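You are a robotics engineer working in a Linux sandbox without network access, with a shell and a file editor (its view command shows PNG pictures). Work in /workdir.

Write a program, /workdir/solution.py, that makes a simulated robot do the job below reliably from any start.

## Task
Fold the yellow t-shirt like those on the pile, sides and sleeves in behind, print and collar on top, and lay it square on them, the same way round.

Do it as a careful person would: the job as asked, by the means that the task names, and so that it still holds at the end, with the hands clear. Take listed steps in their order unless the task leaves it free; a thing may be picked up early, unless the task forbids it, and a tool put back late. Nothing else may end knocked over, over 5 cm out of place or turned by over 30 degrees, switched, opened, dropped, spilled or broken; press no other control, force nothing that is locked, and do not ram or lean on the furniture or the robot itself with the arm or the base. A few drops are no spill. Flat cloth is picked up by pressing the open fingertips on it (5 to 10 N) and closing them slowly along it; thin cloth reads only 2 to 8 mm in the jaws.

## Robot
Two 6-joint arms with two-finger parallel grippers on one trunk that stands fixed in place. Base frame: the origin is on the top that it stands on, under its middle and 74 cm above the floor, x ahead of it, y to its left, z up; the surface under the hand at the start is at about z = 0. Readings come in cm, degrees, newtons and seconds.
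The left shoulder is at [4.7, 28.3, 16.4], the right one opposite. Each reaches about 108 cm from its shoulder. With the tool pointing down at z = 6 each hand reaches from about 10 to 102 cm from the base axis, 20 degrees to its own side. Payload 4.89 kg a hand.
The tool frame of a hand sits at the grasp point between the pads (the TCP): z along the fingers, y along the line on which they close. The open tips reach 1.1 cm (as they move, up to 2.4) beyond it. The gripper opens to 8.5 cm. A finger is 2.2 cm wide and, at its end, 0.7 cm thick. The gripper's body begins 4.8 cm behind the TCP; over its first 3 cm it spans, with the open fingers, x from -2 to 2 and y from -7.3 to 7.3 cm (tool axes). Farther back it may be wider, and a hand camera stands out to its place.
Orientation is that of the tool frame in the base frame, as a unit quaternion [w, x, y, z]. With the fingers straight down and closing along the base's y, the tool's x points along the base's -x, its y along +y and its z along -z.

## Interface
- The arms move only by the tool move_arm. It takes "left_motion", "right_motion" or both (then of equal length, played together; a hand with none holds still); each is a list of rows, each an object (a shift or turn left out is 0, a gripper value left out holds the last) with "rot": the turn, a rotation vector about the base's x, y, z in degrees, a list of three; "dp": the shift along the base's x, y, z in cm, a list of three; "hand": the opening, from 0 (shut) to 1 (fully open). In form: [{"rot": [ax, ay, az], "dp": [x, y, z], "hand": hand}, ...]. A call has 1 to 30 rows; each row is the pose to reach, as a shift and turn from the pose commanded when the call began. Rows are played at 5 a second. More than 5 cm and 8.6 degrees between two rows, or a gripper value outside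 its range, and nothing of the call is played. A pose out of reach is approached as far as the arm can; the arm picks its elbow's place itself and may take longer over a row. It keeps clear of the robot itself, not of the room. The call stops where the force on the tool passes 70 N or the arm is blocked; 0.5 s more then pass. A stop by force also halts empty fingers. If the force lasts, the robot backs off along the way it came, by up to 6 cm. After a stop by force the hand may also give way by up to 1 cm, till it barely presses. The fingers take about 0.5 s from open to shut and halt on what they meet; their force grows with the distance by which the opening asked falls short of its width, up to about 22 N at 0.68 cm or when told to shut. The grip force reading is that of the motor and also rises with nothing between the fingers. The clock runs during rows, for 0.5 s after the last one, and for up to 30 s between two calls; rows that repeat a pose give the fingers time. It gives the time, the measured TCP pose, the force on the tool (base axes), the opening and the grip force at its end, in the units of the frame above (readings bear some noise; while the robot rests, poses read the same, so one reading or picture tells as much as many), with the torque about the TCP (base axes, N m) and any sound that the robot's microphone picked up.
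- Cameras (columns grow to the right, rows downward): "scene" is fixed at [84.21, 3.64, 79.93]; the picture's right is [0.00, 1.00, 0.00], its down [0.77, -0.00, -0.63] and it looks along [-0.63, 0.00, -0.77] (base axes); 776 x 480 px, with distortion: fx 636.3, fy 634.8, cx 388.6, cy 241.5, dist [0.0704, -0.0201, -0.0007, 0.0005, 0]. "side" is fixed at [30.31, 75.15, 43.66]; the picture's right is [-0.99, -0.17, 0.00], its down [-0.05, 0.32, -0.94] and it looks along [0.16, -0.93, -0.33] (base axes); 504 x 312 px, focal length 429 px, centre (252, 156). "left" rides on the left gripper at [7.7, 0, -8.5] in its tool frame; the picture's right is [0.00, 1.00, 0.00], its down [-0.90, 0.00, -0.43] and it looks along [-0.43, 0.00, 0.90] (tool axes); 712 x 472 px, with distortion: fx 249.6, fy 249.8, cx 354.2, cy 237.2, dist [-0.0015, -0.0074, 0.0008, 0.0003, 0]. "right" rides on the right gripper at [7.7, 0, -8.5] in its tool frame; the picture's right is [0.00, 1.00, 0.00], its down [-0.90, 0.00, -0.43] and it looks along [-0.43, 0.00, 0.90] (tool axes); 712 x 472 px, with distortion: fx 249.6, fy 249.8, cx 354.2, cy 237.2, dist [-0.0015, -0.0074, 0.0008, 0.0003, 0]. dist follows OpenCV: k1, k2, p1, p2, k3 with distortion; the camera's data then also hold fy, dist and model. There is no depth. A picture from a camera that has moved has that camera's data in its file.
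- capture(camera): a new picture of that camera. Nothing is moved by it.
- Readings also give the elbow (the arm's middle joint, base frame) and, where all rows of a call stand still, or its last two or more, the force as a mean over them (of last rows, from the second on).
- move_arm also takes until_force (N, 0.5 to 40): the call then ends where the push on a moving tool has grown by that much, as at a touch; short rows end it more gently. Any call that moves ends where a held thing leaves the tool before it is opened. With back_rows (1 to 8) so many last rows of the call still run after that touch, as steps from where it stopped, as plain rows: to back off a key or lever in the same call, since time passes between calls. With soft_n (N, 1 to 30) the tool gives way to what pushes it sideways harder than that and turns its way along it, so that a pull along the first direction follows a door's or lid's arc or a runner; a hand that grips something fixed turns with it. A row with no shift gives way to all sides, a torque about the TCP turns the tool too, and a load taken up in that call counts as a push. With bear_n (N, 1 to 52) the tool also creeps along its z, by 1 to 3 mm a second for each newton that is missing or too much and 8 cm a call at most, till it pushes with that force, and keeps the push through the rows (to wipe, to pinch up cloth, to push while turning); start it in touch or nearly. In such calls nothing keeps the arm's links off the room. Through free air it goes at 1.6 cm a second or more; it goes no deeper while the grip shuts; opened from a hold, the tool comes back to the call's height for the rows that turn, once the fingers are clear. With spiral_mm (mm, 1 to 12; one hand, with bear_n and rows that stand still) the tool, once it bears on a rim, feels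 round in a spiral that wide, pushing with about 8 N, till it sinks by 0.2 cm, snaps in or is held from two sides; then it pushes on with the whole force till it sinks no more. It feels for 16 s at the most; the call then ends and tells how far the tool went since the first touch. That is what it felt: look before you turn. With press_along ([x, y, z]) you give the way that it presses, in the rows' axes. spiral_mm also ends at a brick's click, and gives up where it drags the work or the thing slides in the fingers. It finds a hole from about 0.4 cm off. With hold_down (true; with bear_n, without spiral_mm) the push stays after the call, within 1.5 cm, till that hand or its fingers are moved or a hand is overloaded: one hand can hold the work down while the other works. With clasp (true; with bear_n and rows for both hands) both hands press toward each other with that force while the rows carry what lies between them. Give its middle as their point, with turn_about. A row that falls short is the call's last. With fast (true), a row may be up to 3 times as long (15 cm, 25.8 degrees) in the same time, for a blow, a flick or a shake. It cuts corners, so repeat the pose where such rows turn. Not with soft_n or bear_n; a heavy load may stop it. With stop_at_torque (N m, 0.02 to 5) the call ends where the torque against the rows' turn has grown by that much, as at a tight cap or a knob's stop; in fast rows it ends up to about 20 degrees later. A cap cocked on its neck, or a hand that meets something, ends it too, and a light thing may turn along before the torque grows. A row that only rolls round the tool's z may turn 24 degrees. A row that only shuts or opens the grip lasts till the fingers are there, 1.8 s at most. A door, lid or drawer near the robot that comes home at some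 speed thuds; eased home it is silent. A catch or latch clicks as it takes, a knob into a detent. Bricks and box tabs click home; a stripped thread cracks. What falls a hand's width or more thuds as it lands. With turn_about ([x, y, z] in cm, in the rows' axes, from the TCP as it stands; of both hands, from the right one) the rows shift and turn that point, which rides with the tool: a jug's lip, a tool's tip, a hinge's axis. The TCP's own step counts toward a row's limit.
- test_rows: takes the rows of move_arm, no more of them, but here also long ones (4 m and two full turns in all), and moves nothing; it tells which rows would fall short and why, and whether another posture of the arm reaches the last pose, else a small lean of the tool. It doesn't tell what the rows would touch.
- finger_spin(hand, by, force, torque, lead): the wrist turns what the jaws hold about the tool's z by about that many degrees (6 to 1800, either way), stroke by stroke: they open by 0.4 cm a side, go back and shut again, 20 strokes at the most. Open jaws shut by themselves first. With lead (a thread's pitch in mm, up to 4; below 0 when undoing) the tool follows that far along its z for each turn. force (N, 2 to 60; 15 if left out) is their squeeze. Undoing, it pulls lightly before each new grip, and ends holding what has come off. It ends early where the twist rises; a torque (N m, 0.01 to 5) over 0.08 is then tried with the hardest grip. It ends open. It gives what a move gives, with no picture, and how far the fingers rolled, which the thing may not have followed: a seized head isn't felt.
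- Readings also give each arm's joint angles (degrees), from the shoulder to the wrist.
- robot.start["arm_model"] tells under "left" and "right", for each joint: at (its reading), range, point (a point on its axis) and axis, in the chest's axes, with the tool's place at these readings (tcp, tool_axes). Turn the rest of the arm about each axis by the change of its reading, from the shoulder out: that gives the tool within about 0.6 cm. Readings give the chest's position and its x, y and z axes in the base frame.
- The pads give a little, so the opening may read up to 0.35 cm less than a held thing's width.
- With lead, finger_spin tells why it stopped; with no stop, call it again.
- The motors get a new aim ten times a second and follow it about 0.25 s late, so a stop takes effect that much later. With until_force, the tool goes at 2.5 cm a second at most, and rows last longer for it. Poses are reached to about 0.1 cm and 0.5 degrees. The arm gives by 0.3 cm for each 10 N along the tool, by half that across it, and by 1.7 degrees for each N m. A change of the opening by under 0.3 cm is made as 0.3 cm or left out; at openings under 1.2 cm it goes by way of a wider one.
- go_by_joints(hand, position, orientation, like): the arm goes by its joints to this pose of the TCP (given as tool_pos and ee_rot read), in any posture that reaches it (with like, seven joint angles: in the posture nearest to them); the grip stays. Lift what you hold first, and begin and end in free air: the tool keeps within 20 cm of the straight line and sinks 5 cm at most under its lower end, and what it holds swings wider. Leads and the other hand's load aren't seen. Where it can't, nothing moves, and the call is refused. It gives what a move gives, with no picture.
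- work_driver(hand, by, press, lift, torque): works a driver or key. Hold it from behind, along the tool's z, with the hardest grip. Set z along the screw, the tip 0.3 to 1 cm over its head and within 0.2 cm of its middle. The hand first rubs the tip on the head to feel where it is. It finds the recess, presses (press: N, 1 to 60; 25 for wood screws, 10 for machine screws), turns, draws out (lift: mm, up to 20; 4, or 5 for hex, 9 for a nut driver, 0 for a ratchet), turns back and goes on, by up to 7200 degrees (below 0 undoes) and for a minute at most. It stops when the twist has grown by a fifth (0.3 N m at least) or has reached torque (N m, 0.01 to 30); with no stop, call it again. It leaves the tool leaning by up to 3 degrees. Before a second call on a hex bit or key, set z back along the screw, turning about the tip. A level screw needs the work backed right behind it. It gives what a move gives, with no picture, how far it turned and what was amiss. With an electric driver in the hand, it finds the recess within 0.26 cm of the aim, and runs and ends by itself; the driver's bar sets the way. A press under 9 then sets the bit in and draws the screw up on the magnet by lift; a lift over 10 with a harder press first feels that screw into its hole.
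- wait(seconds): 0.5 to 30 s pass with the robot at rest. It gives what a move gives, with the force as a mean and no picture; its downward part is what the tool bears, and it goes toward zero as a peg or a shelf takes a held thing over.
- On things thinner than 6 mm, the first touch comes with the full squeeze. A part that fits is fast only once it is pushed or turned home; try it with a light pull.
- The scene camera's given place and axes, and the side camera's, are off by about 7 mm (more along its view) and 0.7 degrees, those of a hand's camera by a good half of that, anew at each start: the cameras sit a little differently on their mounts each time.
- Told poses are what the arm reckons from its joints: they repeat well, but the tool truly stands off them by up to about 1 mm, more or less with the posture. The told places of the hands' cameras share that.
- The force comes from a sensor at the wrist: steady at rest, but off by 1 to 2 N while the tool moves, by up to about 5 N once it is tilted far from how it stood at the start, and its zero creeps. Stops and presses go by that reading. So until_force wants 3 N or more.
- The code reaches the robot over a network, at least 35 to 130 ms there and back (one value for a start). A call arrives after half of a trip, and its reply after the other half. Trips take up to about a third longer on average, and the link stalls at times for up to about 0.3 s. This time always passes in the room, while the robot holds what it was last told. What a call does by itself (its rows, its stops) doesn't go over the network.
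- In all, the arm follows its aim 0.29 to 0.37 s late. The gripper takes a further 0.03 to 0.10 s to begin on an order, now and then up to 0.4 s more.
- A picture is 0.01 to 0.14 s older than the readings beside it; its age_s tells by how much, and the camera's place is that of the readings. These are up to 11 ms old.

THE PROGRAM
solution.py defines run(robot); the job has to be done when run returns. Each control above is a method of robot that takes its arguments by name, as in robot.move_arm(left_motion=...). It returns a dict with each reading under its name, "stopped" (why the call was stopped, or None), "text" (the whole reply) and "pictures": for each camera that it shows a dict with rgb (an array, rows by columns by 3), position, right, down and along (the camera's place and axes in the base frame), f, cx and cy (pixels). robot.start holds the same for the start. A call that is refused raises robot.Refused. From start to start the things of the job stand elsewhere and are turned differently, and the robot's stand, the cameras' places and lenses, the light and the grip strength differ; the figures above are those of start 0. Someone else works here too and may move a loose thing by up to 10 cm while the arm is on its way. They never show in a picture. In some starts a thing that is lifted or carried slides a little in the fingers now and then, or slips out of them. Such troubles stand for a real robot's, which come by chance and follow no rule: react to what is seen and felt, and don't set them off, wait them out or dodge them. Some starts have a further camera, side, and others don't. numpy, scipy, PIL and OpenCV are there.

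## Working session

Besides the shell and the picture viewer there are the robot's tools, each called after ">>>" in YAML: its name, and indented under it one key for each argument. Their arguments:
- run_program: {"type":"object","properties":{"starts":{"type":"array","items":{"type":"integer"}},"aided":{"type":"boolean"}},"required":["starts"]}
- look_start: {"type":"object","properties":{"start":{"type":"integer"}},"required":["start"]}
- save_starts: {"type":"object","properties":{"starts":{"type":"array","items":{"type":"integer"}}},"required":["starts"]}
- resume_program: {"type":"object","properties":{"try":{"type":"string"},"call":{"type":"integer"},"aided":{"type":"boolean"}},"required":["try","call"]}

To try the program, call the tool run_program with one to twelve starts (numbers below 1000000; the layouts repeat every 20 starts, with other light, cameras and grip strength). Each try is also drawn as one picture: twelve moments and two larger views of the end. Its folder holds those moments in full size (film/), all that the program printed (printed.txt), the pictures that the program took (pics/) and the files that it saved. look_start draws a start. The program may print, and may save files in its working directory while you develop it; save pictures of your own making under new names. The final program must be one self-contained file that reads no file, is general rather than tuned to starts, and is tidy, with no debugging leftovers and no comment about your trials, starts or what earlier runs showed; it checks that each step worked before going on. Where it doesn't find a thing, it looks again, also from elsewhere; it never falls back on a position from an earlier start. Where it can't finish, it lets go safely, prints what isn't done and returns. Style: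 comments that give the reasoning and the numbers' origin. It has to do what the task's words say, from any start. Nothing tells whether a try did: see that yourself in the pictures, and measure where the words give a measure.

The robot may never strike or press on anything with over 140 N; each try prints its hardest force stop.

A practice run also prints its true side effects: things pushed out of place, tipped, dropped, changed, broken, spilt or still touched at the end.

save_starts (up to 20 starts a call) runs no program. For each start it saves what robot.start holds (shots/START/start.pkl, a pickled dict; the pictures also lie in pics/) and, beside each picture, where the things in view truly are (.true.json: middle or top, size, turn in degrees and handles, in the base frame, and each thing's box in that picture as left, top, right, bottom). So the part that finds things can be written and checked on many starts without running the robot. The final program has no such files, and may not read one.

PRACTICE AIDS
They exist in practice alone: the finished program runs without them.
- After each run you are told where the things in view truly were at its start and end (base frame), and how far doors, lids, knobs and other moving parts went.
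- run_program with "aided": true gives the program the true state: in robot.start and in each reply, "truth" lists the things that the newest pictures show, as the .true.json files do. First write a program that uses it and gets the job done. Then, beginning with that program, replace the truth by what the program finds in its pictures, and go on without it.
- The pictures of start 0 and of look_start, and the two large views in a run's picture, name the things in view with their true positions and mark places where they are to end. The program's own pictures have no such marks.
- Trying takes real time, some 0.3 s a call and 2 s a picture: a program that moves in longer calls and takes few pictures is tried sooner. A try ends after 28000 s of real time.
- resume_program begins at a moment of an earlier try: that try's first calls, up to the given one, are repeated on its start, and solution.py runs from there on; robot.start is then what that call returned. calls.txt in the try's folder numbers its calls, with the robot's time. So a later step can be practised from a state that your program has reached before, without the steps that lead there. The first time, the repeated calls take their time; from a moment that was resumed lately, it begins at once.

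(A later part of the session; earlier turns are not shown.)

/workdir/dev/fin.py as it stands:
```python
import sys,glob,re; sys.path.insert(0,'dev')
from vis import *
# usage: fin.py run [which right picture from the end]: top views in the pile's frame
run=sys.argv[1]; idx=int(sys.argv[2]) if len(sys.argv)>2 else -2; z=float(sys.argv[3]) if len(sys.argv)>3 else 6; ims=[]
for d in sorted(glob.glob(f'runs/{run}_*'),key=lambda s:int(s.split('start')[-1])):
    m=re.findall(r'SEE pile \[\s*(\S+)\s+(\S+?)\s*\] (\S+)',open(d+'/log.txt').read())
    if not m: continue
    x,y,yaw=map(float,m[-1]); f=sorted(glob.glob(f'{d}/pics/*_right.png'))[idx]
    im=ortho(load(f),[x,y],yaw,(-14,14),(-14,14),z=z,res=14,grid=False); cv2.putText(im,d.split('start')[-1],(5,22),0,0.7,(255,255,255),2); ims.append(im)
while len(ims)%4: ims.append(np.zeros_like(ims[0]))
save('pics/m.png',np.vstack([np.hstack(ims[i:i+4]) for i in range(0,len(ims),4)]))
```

```bash
cd /workdir && python3 dev/fin.py 044 -1 5.5; ls runs | tail -20; wc -l dev/core.py dev/see.py dev/job.py; cat dev/v3.py
```

```text
042_start505
042_start506
042_start507
042_start509
042_start512
042_start514
042_start516
042_start518
044_start0
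044_start104
044_start124
044_start144
044_start164
044_start24
044_start304
044_start344
044_start4
044_start44
044_start64
044_start84
  415 dev/core.py
  403 dev/see.py
  493 dev/job.py
 1311 total
V=dict(wide=0,hl=1.2,hr=1.2,zig=0,pat=0,bite=4.,part=1.8,runin=2.2,low=1.2)
VARS={4:dict(runin=0),44:dict(runin=0,bite=3.2,part=2.6,pat=1),304:dict(runin=0,zig=1.5,part=2.6,low=0.6),0:dict(pat=1),
      344:dict(pat=1),24:dict(pat=2,runin=0),64:dict(zig=1.5,runin=0),84:dict(bite=3.,runin=0),104:dict(part=3.,runin=0),124:dict(zig=2.5,bite=3.3,runin=0),
      144:dict(runin=0,low=0.4,part=2.4),164:dict(runin=0,bite=5.)}
#--
def holding(frame, turn, span, z, hand, hold):
    frame = frame.moved(0 if turn else V['h'+hand[0]], turn=turn)
    return rolled(pose(frame(0, SIDE[hand] * (span / 2 - V['bite'] + 0.2)), z, frame.yaw + hold.twist,
                       -SIDE[hand] * hold.inward * frame.v), hold.roll)
def laying(pile, frame, turn, span, hand, hold):
    return [holding(frame.moved(-V['runin']), turn, span, pile.top + 7, hand, hold),
            holding(frame, turn, span + V['part'], pile.top + V['low'], hand, hold)]
def _init(self, frame, bundle, pile, grip):
        self.grip, self.span = grip, bundle.length if grip.turn else bundle.width
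        goal = frame.toward(pile.frame, 1)
        self.ends = [np.r_[frame.origin, pile.top + 7, frame.yaw, 40, grip.left.roll, 40, grip.right.roll],
                     np.r_[goal(-V['runin'],0), pile.top + 7, goal.yaw, grip.left[:2], grip.right[:2]]]
        holds = dict(zip(HANDS, grip[1:])); bites={}
        for hand, hold in holds.items():
            edges = frame.moved(0 if grip.turn else V['h'+hand[0]], turn=grip.turn)
            bites[hand]=[rolled(p, hold.roll) for p in bite(edges(0, SIDE[hand] * self.span / 2), -SIDE[hand] * edges.v, edges.yaw + hold.twist, V['bite'], 35)]
        lay = {hand: laying(pile, goal, grip.turn, self.span, hand, hold)[1:] for hand, hold in holds.items()}
        if V['zig']: lay = {hand: [altered(l[0],s*V['zig']*goal.v,z) for s,z in ((1,4.5),(-1,3.),(0.8,1.8),(-0.4,0.9))]+l for hand,l in lay.items()}
        Plan.__init__(self, bites, [self.poses(self.ends[:1]), self.along(self.ends), lay], thickness=0.3, step=2.5, upright=False)
CarryPlan.__init__=_init
_grip=Job.grip
def grip(self,b,need):
    if V['wide']: HOLDS[:]=[Hold(*v) for v in itertools.product((50, 40, 30), range(-56, 57, 8), (0, 180))]
    return _grip(self,b,need)
Job.grip=grip
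_faults=Job.faults
def faults(self):
    r=_faults(self)
    if V['pat']:
        F=self.arms.pile.frame; H=self.hands; A=self.arms
        ps=[pose(F.origin,7.5,F.yaw+(90 if V['pat']==1 else 0)+t,opening=JAWS if V['pat']==1 else 5.5) for t in (0,-180)]
        p=max(ps,key=lambda p:A.room({'right':p})); A.travel({'left':ASIDE[0],'right':altered(p,z=10)})
        H.go({'right':[altered(p,z=4.6)]},2.); b=dict(bear_n=6,press_along=[0,0,-1]); H.go({'right':[altered(p,z=4.6)]*4},**b)
        if V['pat']==2: H.go({'right':[altered(A.now('right'),opening=o) for o in (6,6.5,7,7.5,7.5,7.5)]},**b)
        H.go({'right':altered(A.now('right'),z=13)}); r=_faults(self)
    return r
Job.faults=faults
```

```bash
cd /workdir && cat dev/job.py
```

```text
# ---------------------------------------------------------------- plans for the hands

def bite(edge, inward, yaw, inset, tilt=0.):
    """The open and the shut pose of a pinch at an edge.

    The inner finger stays where it lands, and the outer one scoops the edge up to it from
    0.8 cm outside. A tilt keeps the inner finger above a thick bundle. Open tips fall short
    of shut ones, by 1.3 cm at the full opening.
    """
    opening = min(8.4, (inset + 0.8) / cosd(tilt))
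    short = 1.3 * (opening / JAWS) ** 3
    wide = pose(edge + inward * (opening / 2 * cosd(tilt) - 0.8 + short * sind(tilt)),
                (opening / 2 + 0.7) * sind(tilt) - short * cosd(tilt), yaw, inward * tilt, opening)
    shut = pose(edge + inward * ((opening - 0.25) * cosd(tilt) - 0.8), 0.95 * sind(tilt), yaw, inward * tilt)
    return wide, shut


def withdrawal(p, back, upright):
    """Opens a leaning hand about its lower finger, and swings that out from under the cloth.

    A finger that got into a sleeve or the hem sheds it only when the hand turns upright.
    """
    across = unit(p[YAW] + 90)
    tilt, out = abs(p[LEAN] @ across), -np.sign(p[LEAN] @ across) * across
    opened = altered(p, rise=0.45 * 2.9 * sind(tilt), opening=2.9)
    shift = out * back * sind(tilt + 20)
    clear = altered(opened, shift, back * cosd(tilt + 20), lean=p[LEAN] + 2.2 * shift)      # the wrist stays put
    raised = altered(clear, out, 2., lean=clear[LEAN] + (-across * (clear[LEAN] @ across) if upright else 2.2 * out))
    return np.array([p + (opened - p) / 3, p + (opened - p) * 2 / 3, opened, opened, (opened + clear) / 2, clear,
                     raised, raised, altered(raised, z=max(HOVER, raised[Z] + 3))])


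class Plan:
    """A pinch for each hand, the legs of the way that follows it, and the letting go.

    thickness is the least that the jaws read with all layers in them, step the length of a row.
    """

    def __init__(self, bites, legs, thickness=0.15, step=4., back=4., upright=True):
        self.bites, self.legs = bites, legs
        self.thickness, self.step, self.back, self.upright = thickness, step, back, upright

    def ways(self):
        return {hand: np.vstack([self.bites[hand], *(leg[hand] for leg in self.legs),
                                 withdrawal(self.legs[-1][hand][-1], self.back, self.upright)[-4:]]) for hand in HANDS}

    def room(self, arms):
        return arms.room({hand: np.vstack([way[:1], way[1:-4:3], way[-5:]]) for hand, way in self.ways().items()})

    def finish(self, arms):
        """Works out what was left open while places were compared."""


def side_plan(shirt, side, fold):
    """One hand takes the sleeve's end and the other the hem's corner over the fold line.

    The arcs are flatter than the cloth is long, so that they don't pull on the body. The hands
    end leaning the way they came, which lays the pinched edges flat, and away from each other.
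    """
    sleeve, hem = HANDS if side > 0 else HANDS[::-1]
    slant = 31       # of the sleeve, whose end has its middle near (7.8, 22.5)
    cuff = shirt.moved(7.8, side * 22.5, side * slant)
    bites = {sleeve: bite(cuff.origin, -side * cuff.v, cuff.yaw, 2.9),
             hem: bite(shirt(HEM + 2.5, side * BODY), -side * shirt.v, shirt.yaw, 2.7)}
    way = {}
    for hand, loop, arch in ((sleeve, 1.8, 0.5), (hem, 1.0, 0.9)):      # loop is the cloth that the bend takes
        u, v = shirt.local(bites[hand][1]) * [1, side]
        radius = v - fold - loop / 2
        way[hand] = []
        for t in np.linspace(0, 1, 15)[1:]:
            yaw = shirt.yaw + (hand == sleeve) * side * slant * (1 - 2 * t)
            lean = t * (40 * side * unit(yaw + 90) - (hand == sleeve) * 15 * shirt.u)
            way[hand].append(pose(shirt(u, side * (v - radius * (1 - cosd(180 * t)))),
                                  0.2 + arch * (radius + 1) * sind(180 * t) + 1.3 * t, yaw, lean))
    return Plan(bites, [way])


SPREAD = 7.      # hands side by side pinch this far from the middle: near the corners, yet 3 cm apart


def half_plan(strip, length):
    """Both hands take the hem to just short of the shoulders, so that it won't show from the front."""
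    hem = strip.moved(-length / 2)
    bites = {hand: bite(hem(0, SIDE[hand] * SPREAD), hem.u, hem.yaw - SIDE[hand] * 90, 3.) for hand in HANDS}
    way = {}
    for hand, (_, shut) in bites.items():
        u, v = hem.local(shut)
        radius = (32.2 - u) / 2      # 38 cm, less the 3 in the fingers and what the thick bend takes
        way[hand] = [pose(hem(u + radius * (1 - cosd(180 * t)), v), 0.2 + 0.8 * radius * sind(180 * t) + 2 * t,
                          shut[YAW], -30 * t * hem.u) for t in np.linspace(0, 1, 23)[1:]]
    return Plan(bites, [way])


def flip_plan(bundle, length):
    """Lifts the bundle by its shoulders till it hangs, and lays it down the other way.

    The pinch takes in the hem as well, which lies about 17 cm from the fold, so that no layer
    can fall out. It goes no deeper, since half of what it takes of the hem is lost to the front.
    """
    inset = np.clip(length - 13.7, 5.6, 6.8)
    fold = bundle.moved(length / 2, turn=180)      # where the folded edge will lie
    bites = {hand: bite(fold(-0.6, SIDE[hand] * SPREAD), fold.u, fold.yaw - SIDE[hand] * 90, inset, 25)
             for hand in HANDS}
    hang = length + 0.6 - 0.75 * inset
    lift, across, lay = {}, {}, {}
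    for hand, (_, shut) in bites.items():
        lift[hand] = [pose(shut[:2] + 0.6 * hang * (1 - cosd(a)) * fold.u, shut[Z] + (hang + 3 - shut[Z]) * sind(a),
                           shut[YAW], shut[LEAN] * (1 - a / 90)) for a in np.linspace(0, 90, 11)[1:]]
        # Touching down 2 cm early and dragging that far draws the lower end straight.
        lay[hand] = [pose(fold((hang + 2) * sind(a) - 2, SIDE[hand] * SPREAD), 1.2 + (hang - 1.7) * cosd(a),
                          shut[YAW], -40 * a / 90 * fold.u) for a in np.linspace(0, 90, 17)]
        across[hand] = [altered(lay[hand][0], z=hang + 3)]
    return Plan(bites, [lift, across, lay], thickness=0.4, step=3., back=4.5)


# How a hand holds an edge of the bundle: its lean inward, its roll along that edge, and
# its twist (with 180 the camera is on the other side). About 40 degrees inward keeps the
# edge flattest; the others are for piles that leave no room for that.
Hold = namedtuple('Hold', 'inward roll twist')
HOLDS = [Hold(*values) for values in itertools.product((50, 40, 30, 20, 10), range(-40, 41, 8), (0, 180))]
# The holds of both hands. With no turn they are at the bundle's sides, else at its ends.
Grip = namedtuple('Grip', 'turn left right')
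BITE = 4.        # how far in the bundle is pinched for carrying
RUN_IN = 2.2     # it comes down this far toward its collar, so that its sagging fold trails and can't tuck under


def awkwardness(hold):
    return (40 - hold.inward) ** 2 + hold.roll ** 2 + hold.twist / 10


def holding(frame, turn, span, z, hand, hold):
    """The pose of one hand on a bundle. A hold a little toward the collar keeps that end from sagging."""
    frame = frame.moved(0 if turn else 1.2, turn=turn)
    return rolled(pose(frame(0, SIDE[hand] * (span / 2 - BITE + 0.2)), z, frame.yaw + hold.twist,
                       -SIDE[hand] * hold.inward * frame.v), hold.roll)


def laying(pile, frame, turn, span, hand, hold):
    """Over the pile and down on it. The hands part by 0.9 cm each, which draws the bundle smooth."""
    return [holding(frame.moved(-RUN_IN), turn, span, pile.top + 7, hand, hold),
            holding(frame, turn, span + 1.8, pile.top + 1.2, hand, hold)]


class CarryPlan(Plan):
    """Both hands take the bundle by opposite edges, and carry it level onto the pile.

    On the way, the bundle's state is its x, y, z and yaw, and the two leans of each hand.
    """

    def __init__(self, frame, bundle, pile, grip):
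        self.grip, self.span = grip, bundle.length if grip.turn else bundle.width
        goal = frame.toward(pile.frame, 1)
        self.ends = [np.r_[frame.origin, pile.top + 7, frame.yaw, 40, grip.left.roll, 40, grip.right.roll],
                     np.r_[goal(-RUN_IN, 0), pile.top + 7, goal.yaw, grip.left[:2], grip.right[:2]]]
        edges = frame.moved(0 if grip.turn else 1.2, turn=grip.turn)
        holds = dict(zip(HANDS, grip[1:]))
        # The hands pinch with the roll that they need at the pile: rolling later would skew the bundle.
        bites = {hand: [rolled(p, hold.roll) for p in bite(edges(0, SIDE[hand] * self.span / 2), -SIDE[hand] * edges.v,
                                                           edges.yaw + hold.twist, BITE, 35)]
                 for hand, hold in holds.items()}
        lay = {hand: laying(pile, goal, grip.turn, self.span, hand, hold)[1:] for hand, hold in holds.items()}
        super().__init__(bites, [self.poses(self.ends[:1]), self.along(self.ends), lay],
                         thickness=0.3, step=2.5, upright=False)

    def poses(self, states):
        return {hand: np.array([holding(Frame(state, state[YAW]), self.grip.turn, self.span, state[Z], hand,
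                                        Hold(*state[k:k + 2], hold.twist)) for state in states])
                for hand, hold, k in zip(HANDS, self.grip[1:], (4, 6))}

    def along(self, stops):
        """The poses on the way through these states, a row apart."""
        def between(a, b):
            return np.linspace(a, b, 2 + int(max(np.linalg.norm((b - a)[:3]) / 4.5, abs(b - a)[3:].max() / 7)))[1:]

        return self.poses(np.vstack([between(a, b) for a, b in zip(stops, stops[1:])]))

    def room(self, arms):
        """At the pinch only, since the grip suits the pile and many ways lead there; but all turn the wrists."""
        ways = self.ways()
        return min(arms.room({hand: way[:3] for hand, way in ways.items()}),
                   *(arms.arm[hand].spin_room(arms.arm[hand].posture(way)[4]) for hand, way in ways.items()))

    def finish(self, arms):
        def nearby(state):
            state = state + arms.dice.normal(0, [8, 8, 3, 15, 8, 12, 8, 12]) * arms.dice.random()
            state[Z] = np.clip(state[Z], self.ends[0][Z], 25)
            state[4:] = np.clip(state[4:], [10, -40] * 2, [55, 40] * 2)
            return state

        # The bundle keeps 7 cm from the robot, or as far as the pile does.
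        ends = self.poses(self.ends)
        load = 7 + min(0, arms.room(ends, 7) - min(arms.room(ends), ENOUGH))
        stops = find_way(*self.ends, nearby, lambda *leg: arms.room(self.along(leg), load), arms.dice)
        self.legs[1] = self.along(stops)


def drag_ways(cloth, goal, mirror):
    """Two open hands press on opposite corners of the body, which keeps all of it flat."""
    frames = [cloth.frame.toward(goal, share) for share in np.linspace(0, 1, 9)]
    z = -1. if min(cloth.sides) == BODY else -0.5      # fully open tips end 1.3 higher
    return {hand: np.array([pose(at(10 * SIDE[hand] * mirror - 1, SIDE[hand] * (side - 5.5)), z,
                                 at.yaw - 45 * mirror, opening=JAWS) for at in frames])
            for hand, side in zip(HANDS, cloth.sides)}


def spin_ways(bundle, goal, turn, base, aside):
    """The open right hand presses on a bundle's middle, and turns as far to either side of straight ahead."""
    yaw = heading(bundle.origin - base[:2]) - turn / 2
    ends = pose(bundle.origin, -0.4, yaw, opening=JAWS), pose(goal.origin, -0.4, yaw + turn, opening=JAWS)
    return {'left': np.tile(aside, (9, 1)), 'right': np.linspace(*ends, 9)}


# ---------------------------------------------------------------- touching the cloth

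class Hands:
    """Presses on the cloth, slides it, pinches it and takes it along a plan."""

    def __init__(self, arms, eyes):
        self.arms, self.eyes = arms, eyes

    def nearest(self, ways):
        return int(np.argmin(sum(np.linalg.norm((np.atleast_2d(way) - self.arms.now(hand))[:, :3], axis=1)
                                 for hand, way in ways.items())))

    def go(self, ways, step=4., **options):
        """A move with nothing to keep hold of: cloth that parts from the fingers is no reason to end it."""
        for _ in range(4):
            try:
                return self.arms.move(ways, step, **options)
            except Slip:
                ways = {hand: np.atleast_2d(way)[self.nearest(ways):] for hand, way in ways.items()}
        raise Trouble('the hands are caught in the cloth')

    def press(self, poses, force):
        """Brings the open fingertips down till they bear on the cloth. Gives the options that keep that up."""
        arms = self.arms
        self.go({hand: altered(p, rise=0.7) for hand, p in poses.items()}, 2.)
        # The force reads up to a few newtons in free air, most of all with the hand tilted.
        idle = {hand: arms.push(hand) for hand in poses}
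        bearing = {'bear_n': force + float(np.clip(max(idle.values()), 0, 3)), 'press_along': [0, 0, -1]}
        if any(p[LEAN].any() for p in poses.values()):
            # A leaning finger curls at about 4 N, so here the depth is set, and not the force.
            self.go({hand: [altered(p, rise=-0.55)] * 2 for hand, p in poses.items()})
            return bearing
        for _ in range(4):
            self.go({hand: [p] * 4 for hand, p in poses.items()}, **bearing)
            if min(arms.push(hand) - idle[hand] for hand in poses) > 3:
                return bearing
            poses = {hand: altered(p, z=arms.now(hand)[Z] - 0.1) for hand, p in poses.items()}
        raise Trouble("the fingers don't get down to the cloth")

    def slide(self, cloth, ways):
        """The fingers hold cloth better than the table does, so it goes along with them."""
        over = {hand: altered(way[0], z=max(way[0, Z], 5)) for hand, way in ways.items()}
        if not self.arms.travel(over) or self.eyes.moved_away(cloth):
            return False
        ways = {hand: way for hand, way in ways.items() if way[0, Z] < HOVER}
        bearing = self.press({hand: way[0] for hand, way in ways.items()}, 6 if len(ways) == 2 else 8)
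        for part in (slice(1, 5), slice(5, None)):
            self.go({hand: [altered(p, z=self.arms.now(hand)[Z]) for p in way[part]] for hand, way in ways.items()},
                    2., **bearing)
        self.go({hand: altered(self.arms.now(hand), z=HOVER) for hand in ways})
        return True

    def pinch(self, plan):
        """Tells whether both hands have the cloth."""
        bearing = self.press({hand: wide for hand, (wide, _) in plan.bites.items()}, 7)
        shares = np.minimum(np.arange(1, 11) / 8, 1)[:, None]      # slowly, and two more rows for the jaws' lag
        self.go({hand: altered(wide, z=self.arms.now(hand)[Z]) + shares * (shut - wide)
                 for hand, (wide, shut) in plan.bites.items()}, **bearing)
        return min(self.arms.width(hand) for hand in HANDS) >= plan.thickness

    def let_go(self, plan):
        self.go({hand: withdrawal(self.arms.now(hand), plan.back, plan.upright) for hand in HANDS}, 2.5)

    def put_back(self, plan, gone):
        """Retraces the legs gone so far, draws out what the pinch has gathered, and lets go."""
        self.go({hand: [p for leg in gone for p in leg[hand]][::-1]
                 + [altered(shut, rise=1), altered(shut, unit(heading(wide - shut)), 0.6)]
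                 for hand, (wide, shut) in plan.bites.items()}, plan.step)
        self.let_go(plan)

    def handle(self, plan, target=None):
        """Plays a plan from over its pinch. Tells whether the cloth got to its end; if not, it is put back.

        target is what it is to be laid on, which has to be in its place before the last leg.
        """
        gone = []
        if not self.pinch(plan):
            self.put_back(plan, gone)
            return False
        for leg in plan.legs:
            last = leg is plan.legs[-1]
            if last and target and self.eyes.moved_away(target):
                self.put_back(plan, gone)
                return False
            try:
                self.arms.move(leg, plan.step)
            except Trouble as trouble:
                k = self.nearest(leg)
                if not (last and isinstance(trouble, Slip) and k >= 0.6 * (len(leg['left']) - 1)):
                    self.put_back(plan, gone + [{hand: leg[hand][:k] for hand in HANDS}])
                    return False
                self.go({hand: leg[hand][k:] for hand in HANDS}, plan.step)      # this late it falls into place
            gone.append(leg)
        self.let_go(plan)
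        return True

    def retreat(self):
        """Opens the hands where they are, and lifts them clear."""
        for hand in HANDS:
            opened = altered(self.arms.now(hand), opening=max(3., self.arms.asked[hand]))
            try:
                self.go({hand: [opened] * 3 + [altered(opened, z=max(opened[Z], 18))]})
            except (Trouble, self.arms.robot.Refused) as trouble:
                print(f"The {hand} hand couldn't be lifted clear: {trouble}")


# ---------------------------------------------------------------- the job

FRONT = np.array([40., 0.])      # where both hands have the most room
# Places for the cloth's middle that both hands may reach, and turns to try there.
PLACES = [Frame((x, y), turn) for x in range(21, 61, 3) for y in range(-21, 40, 3) for turn in range(-80, 81, 8)]


class Job:
    def __init__(self, robot):
        self.arms = Arms(robot)
        self.eyes = Eyes(self.arms)
        self.hands = Hands(self.arms, self.eyes)
        self.to_do = ['folding the left side in', 'folding the right side in', 'folding it in half',
                      'turning it over', 'laying it on the pile']

    def slides(self, cloth, goal):
        """The ways to slide the cloth to a goal."""
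        if cloth.length > BUNDLE.longest:
            return (drag_ways(cloth, goal, mirror) for mirror in (1, -1))
        short = wrap(goal.yaw - cloth.frame.yaw)
        turns = [short, short - 360 * np.sign(short)][:1 + (abs(short) > 90)]
        base = self.arms.arm['right'].base
        return (spin_ways(cloth.frame, goal, turn, base, aside) for turn in turns for aside in ASIDE)

    def place_for(self, cloth, plans, yaw, enough):
        """The nearest place with room for all these plans, to which the cloth can be slid; and the ways there."""
        frame, rim = cloth.frame, cloth.rim[0, ::2].T
        squeezed = min(self.eyes.floor_room(frame(*rim)) - 0.5, 1.5)      # it may start close to something

        def slide_to(goal):
            return roomiest(self.slides(cloth, goal), lambda ways, _: self.arms.room(ways), 1.)

        def rooms(goal):
            yield self.eyes.floor_room(goal(*rim)) - SAFETY
            for plan in plans:
                yield plan(goal).room(self.arms)
            # Pressed down as it is, the cloth goes exactly with the hands: a slide needs no room to spare.
            if min(self.eyes.floor_room(frame.toward(goal, t)(*rim)) for t in np.linspace(0, 1, 9)) < squeezed \
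                    or slide_to(goal)[1] < 0.3:
                yield -np.inf

        def room(goal, most):
            least = np.inf
            for least in itertools.accumulate(rooms(goal), min):
                if least <= most:
                    break
            return least

        places = sorted(PLACES, key=lambda place: np.hypot(np.linalg.norm(place.origin - frame.origin), place.yaw / 4))
        goal, most = roomiest((place.moved(turn=frame.yaw if yaw is None else yaw) for place in places), room, enough)
        return (goal, slide_to(goal)[0]) if most > 0.3 else None

    def step(self, frame, look, plans_for, yaw=None, target=None):
        """Looks at the cloth, makes room if need be and plays the next plan, till that has worked.

        plans_for gives the next plan and those that follow it, each as a function of the cloth's
        frame. One place for all of them saves sliding. The cloth is given back as it lay before.
        """
        need, slid = 0.2, False
        for _ in range(7):
            cloth = look(frame)
            frame, plans = cloth.frame, plans_for(cloth, need)[:1 if slid else None]
            rooms = [plan(frame).room(self.arms) for plan in plans]
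            if min(rooms) < need:
                place = self.place_for(cloth, plans, yaw, max(ENOUGH, need + 1))
                if not place and rooms[0] < need:
                    place = len(plans) > 1 and self.place_for(cloth, plans[:1], yaw, max(ENOUGH, need + 1))
                    if not place:
                        raise Trouble('there is no room for the arms')
                if place:
                    if self.hands.slide(cloth, place[1]):
                        frame, slid = place[0], True
                    continue
            plan = plans[0](frame)
            plan.finish(self.arms)
            over = {hand: altered(wide, rise=5) for hand, (wide, _) in plan.bites.items()}
            if not (self.arms.travel(over) and self.arms.allowed(plan.ways())):
                need = max(need, self.arms.room(plan.ways())) + 0.5
            elif not self.eyes.moved_away(cloth) and self.hands.handle(plan, target and target()):
                self.to_do.pop(0)
                return cloth
        raise Trouble("the hands don't get a hold of the cloth")

    def grip(self, bundle, need):
        """The least awkward grip that leaves room to lay a bundle on the pile."""
        arms, pile = self.arms, self.arms.pile

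        def ending(turn, hand, hold):
            over, laid = laying(pile, pile.frame, turn, bundle.length if turn else bundle.width, hand, hold)
            return np.vstack([over, laid, withdrawal(laid, 4., False)[-4:]])

        def usable(turn, hand, hold):
            # The wrist turns on the way from in front of the robot, where the bundle is picked up.
            way = ending(turn, hand, hold)
            spin = arms.arm[hand].posture(np.linspace(altered(way[0], FRONT - pile.frame.origin), way[0], 9))[4]
            return min(arms.room({hand: way}), arms.arm[hand].spin_room(spin)) > need

        def grips():
            for turn in (0, -90, 90):
                ways = {(hand, hold): ending(turn, hand, hold) for hand in HANDS for hold in HOLDS}
                holds = [[hold for hold in HOLDS if usable(turn, hand, hold)] for hand in HANDS]
                for left, right in sorted(itertools.product(*holds), key=lambda pair: sum(map(awkwardness, pair))):
                    yield Grip(turn, left, right), {'left': ways['left', left], 'right': ways['right', right]}

        best, most = roomiest(grips(), lambda option, _: arms.room(option[1]), need + 0.2)
        if most < 0:
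            raise Trouble('there is no room for both hands at the pile')
        return best[0]

    def fold(self, frame):
        """Gives the frame where the bundle should lie."""
        eyes, pile = self.eyes, self.arms.pile
        fold = pile.width / 2 + 0.35      # the pile's rounded sides read that much narrower than they are
        plans = [lambda at: side_plan(at, 1, fold), lambda at: side_plan(at, -1, fold),
                 lambda at: half_plan(at, Shirt.length)]
        shirt = self.step(frame, eyes.see_shirt, lambda *_: plans)
        shirt = self.step(shirt.frame, lambda at: eyes.see_shirt(at, fold), lambda *_: plans[1:])
        strip = self.step(shirt.frame, lambda at: eyes.see_box(at, STRIP, pile),
                          lambda strip, _: [lambda at: half_plan(at, strip.length)])
        return strip.frame.moved(strip.length / 4)

    def turn_over(self, frame):
        """The bundle is spun first, so that it ends the same way round as the pile."""
        pile = self.arms.pile

        def plans_for(bundle, _):
            grip = self.grip(bundle, 0.)
            return [lambda at: flip_plan(at, bundle.length),
                    lambda at: CarryPlan(at.moved(turn=180), bundle, pile, grip)]

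        bundle = self.step(frame, lambda at: self.eyes.see_box(at, BUNDLE, pile), plans_for, yaw=pile.frame.yaw + 180)
        return bundle.frame.moved(turn=180)

    def lay_on_pile(self, frame):
        arms = self.arms

        def look(at):
            arms.pile = self.eyes.see_box(arms.pile.frame, PILE)
            return self.eyes.see_box(at, TURNED, arms.pile)

        def plans_for(bundle, need):
            grip = self.grip(bundle, need)
            return [lambda at: CarryPlan(at, bundle, arms.pile, grip)]

        self.step(frame, look, plans_for, target=lambda: arms.pile)

    def faults(self):
        """What is amiss with the shirt on the pile, by the task's measures."""
        pile = self.arms.pile
        top = self.eyes.see_box(pile.frame, PILE._replace(name='shirt on the pile', top=pile.top + LAYER))
        growth = np.array([top.length - pile.length, top.width - pile.width])
        checks = {"it doesn't lie square on the pile": abs(wrap(top.frame.yaw - pile.frame.yaw)) > 10
                  or np.max(abs(pile.frame.local(top.frame.origin)) + abs(growth) / 2) > 2.5,
                  "it isn't the size of those on the pile": abs(growth).max() > 2.5,
                  'a part of it sticks out': top.stray > 1.5}
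        return [fault for fault, found in checks.items() if found]

    def do(self):
        self.arms.wall = find_wall([TopView(picture, 0.) for picture in self.eyes.pictures[1:]])
        frame = self.eyes.calibrate(self.eyes.find_shirt())
        self.arms.pile = self.eyes.find_pile(Shirt(frame))
        self.lay_on_pile(self.turn_over(self.fold(frame)))
        return self.faults()


def run(robot):
    job = Job(robot)
    try:
        faults = job.do()
        print('The shirt lies folded on the pile' + (', but ' + ' and '.join(faults) if faults else '') + '.')
    except (Trouble, robot.Refused) as trouble:
        job.hands.retreat()
        print(f'Stopped: {trouble}. Not done: {", ".join(job.to_do) or "a neat fold"}.')
```

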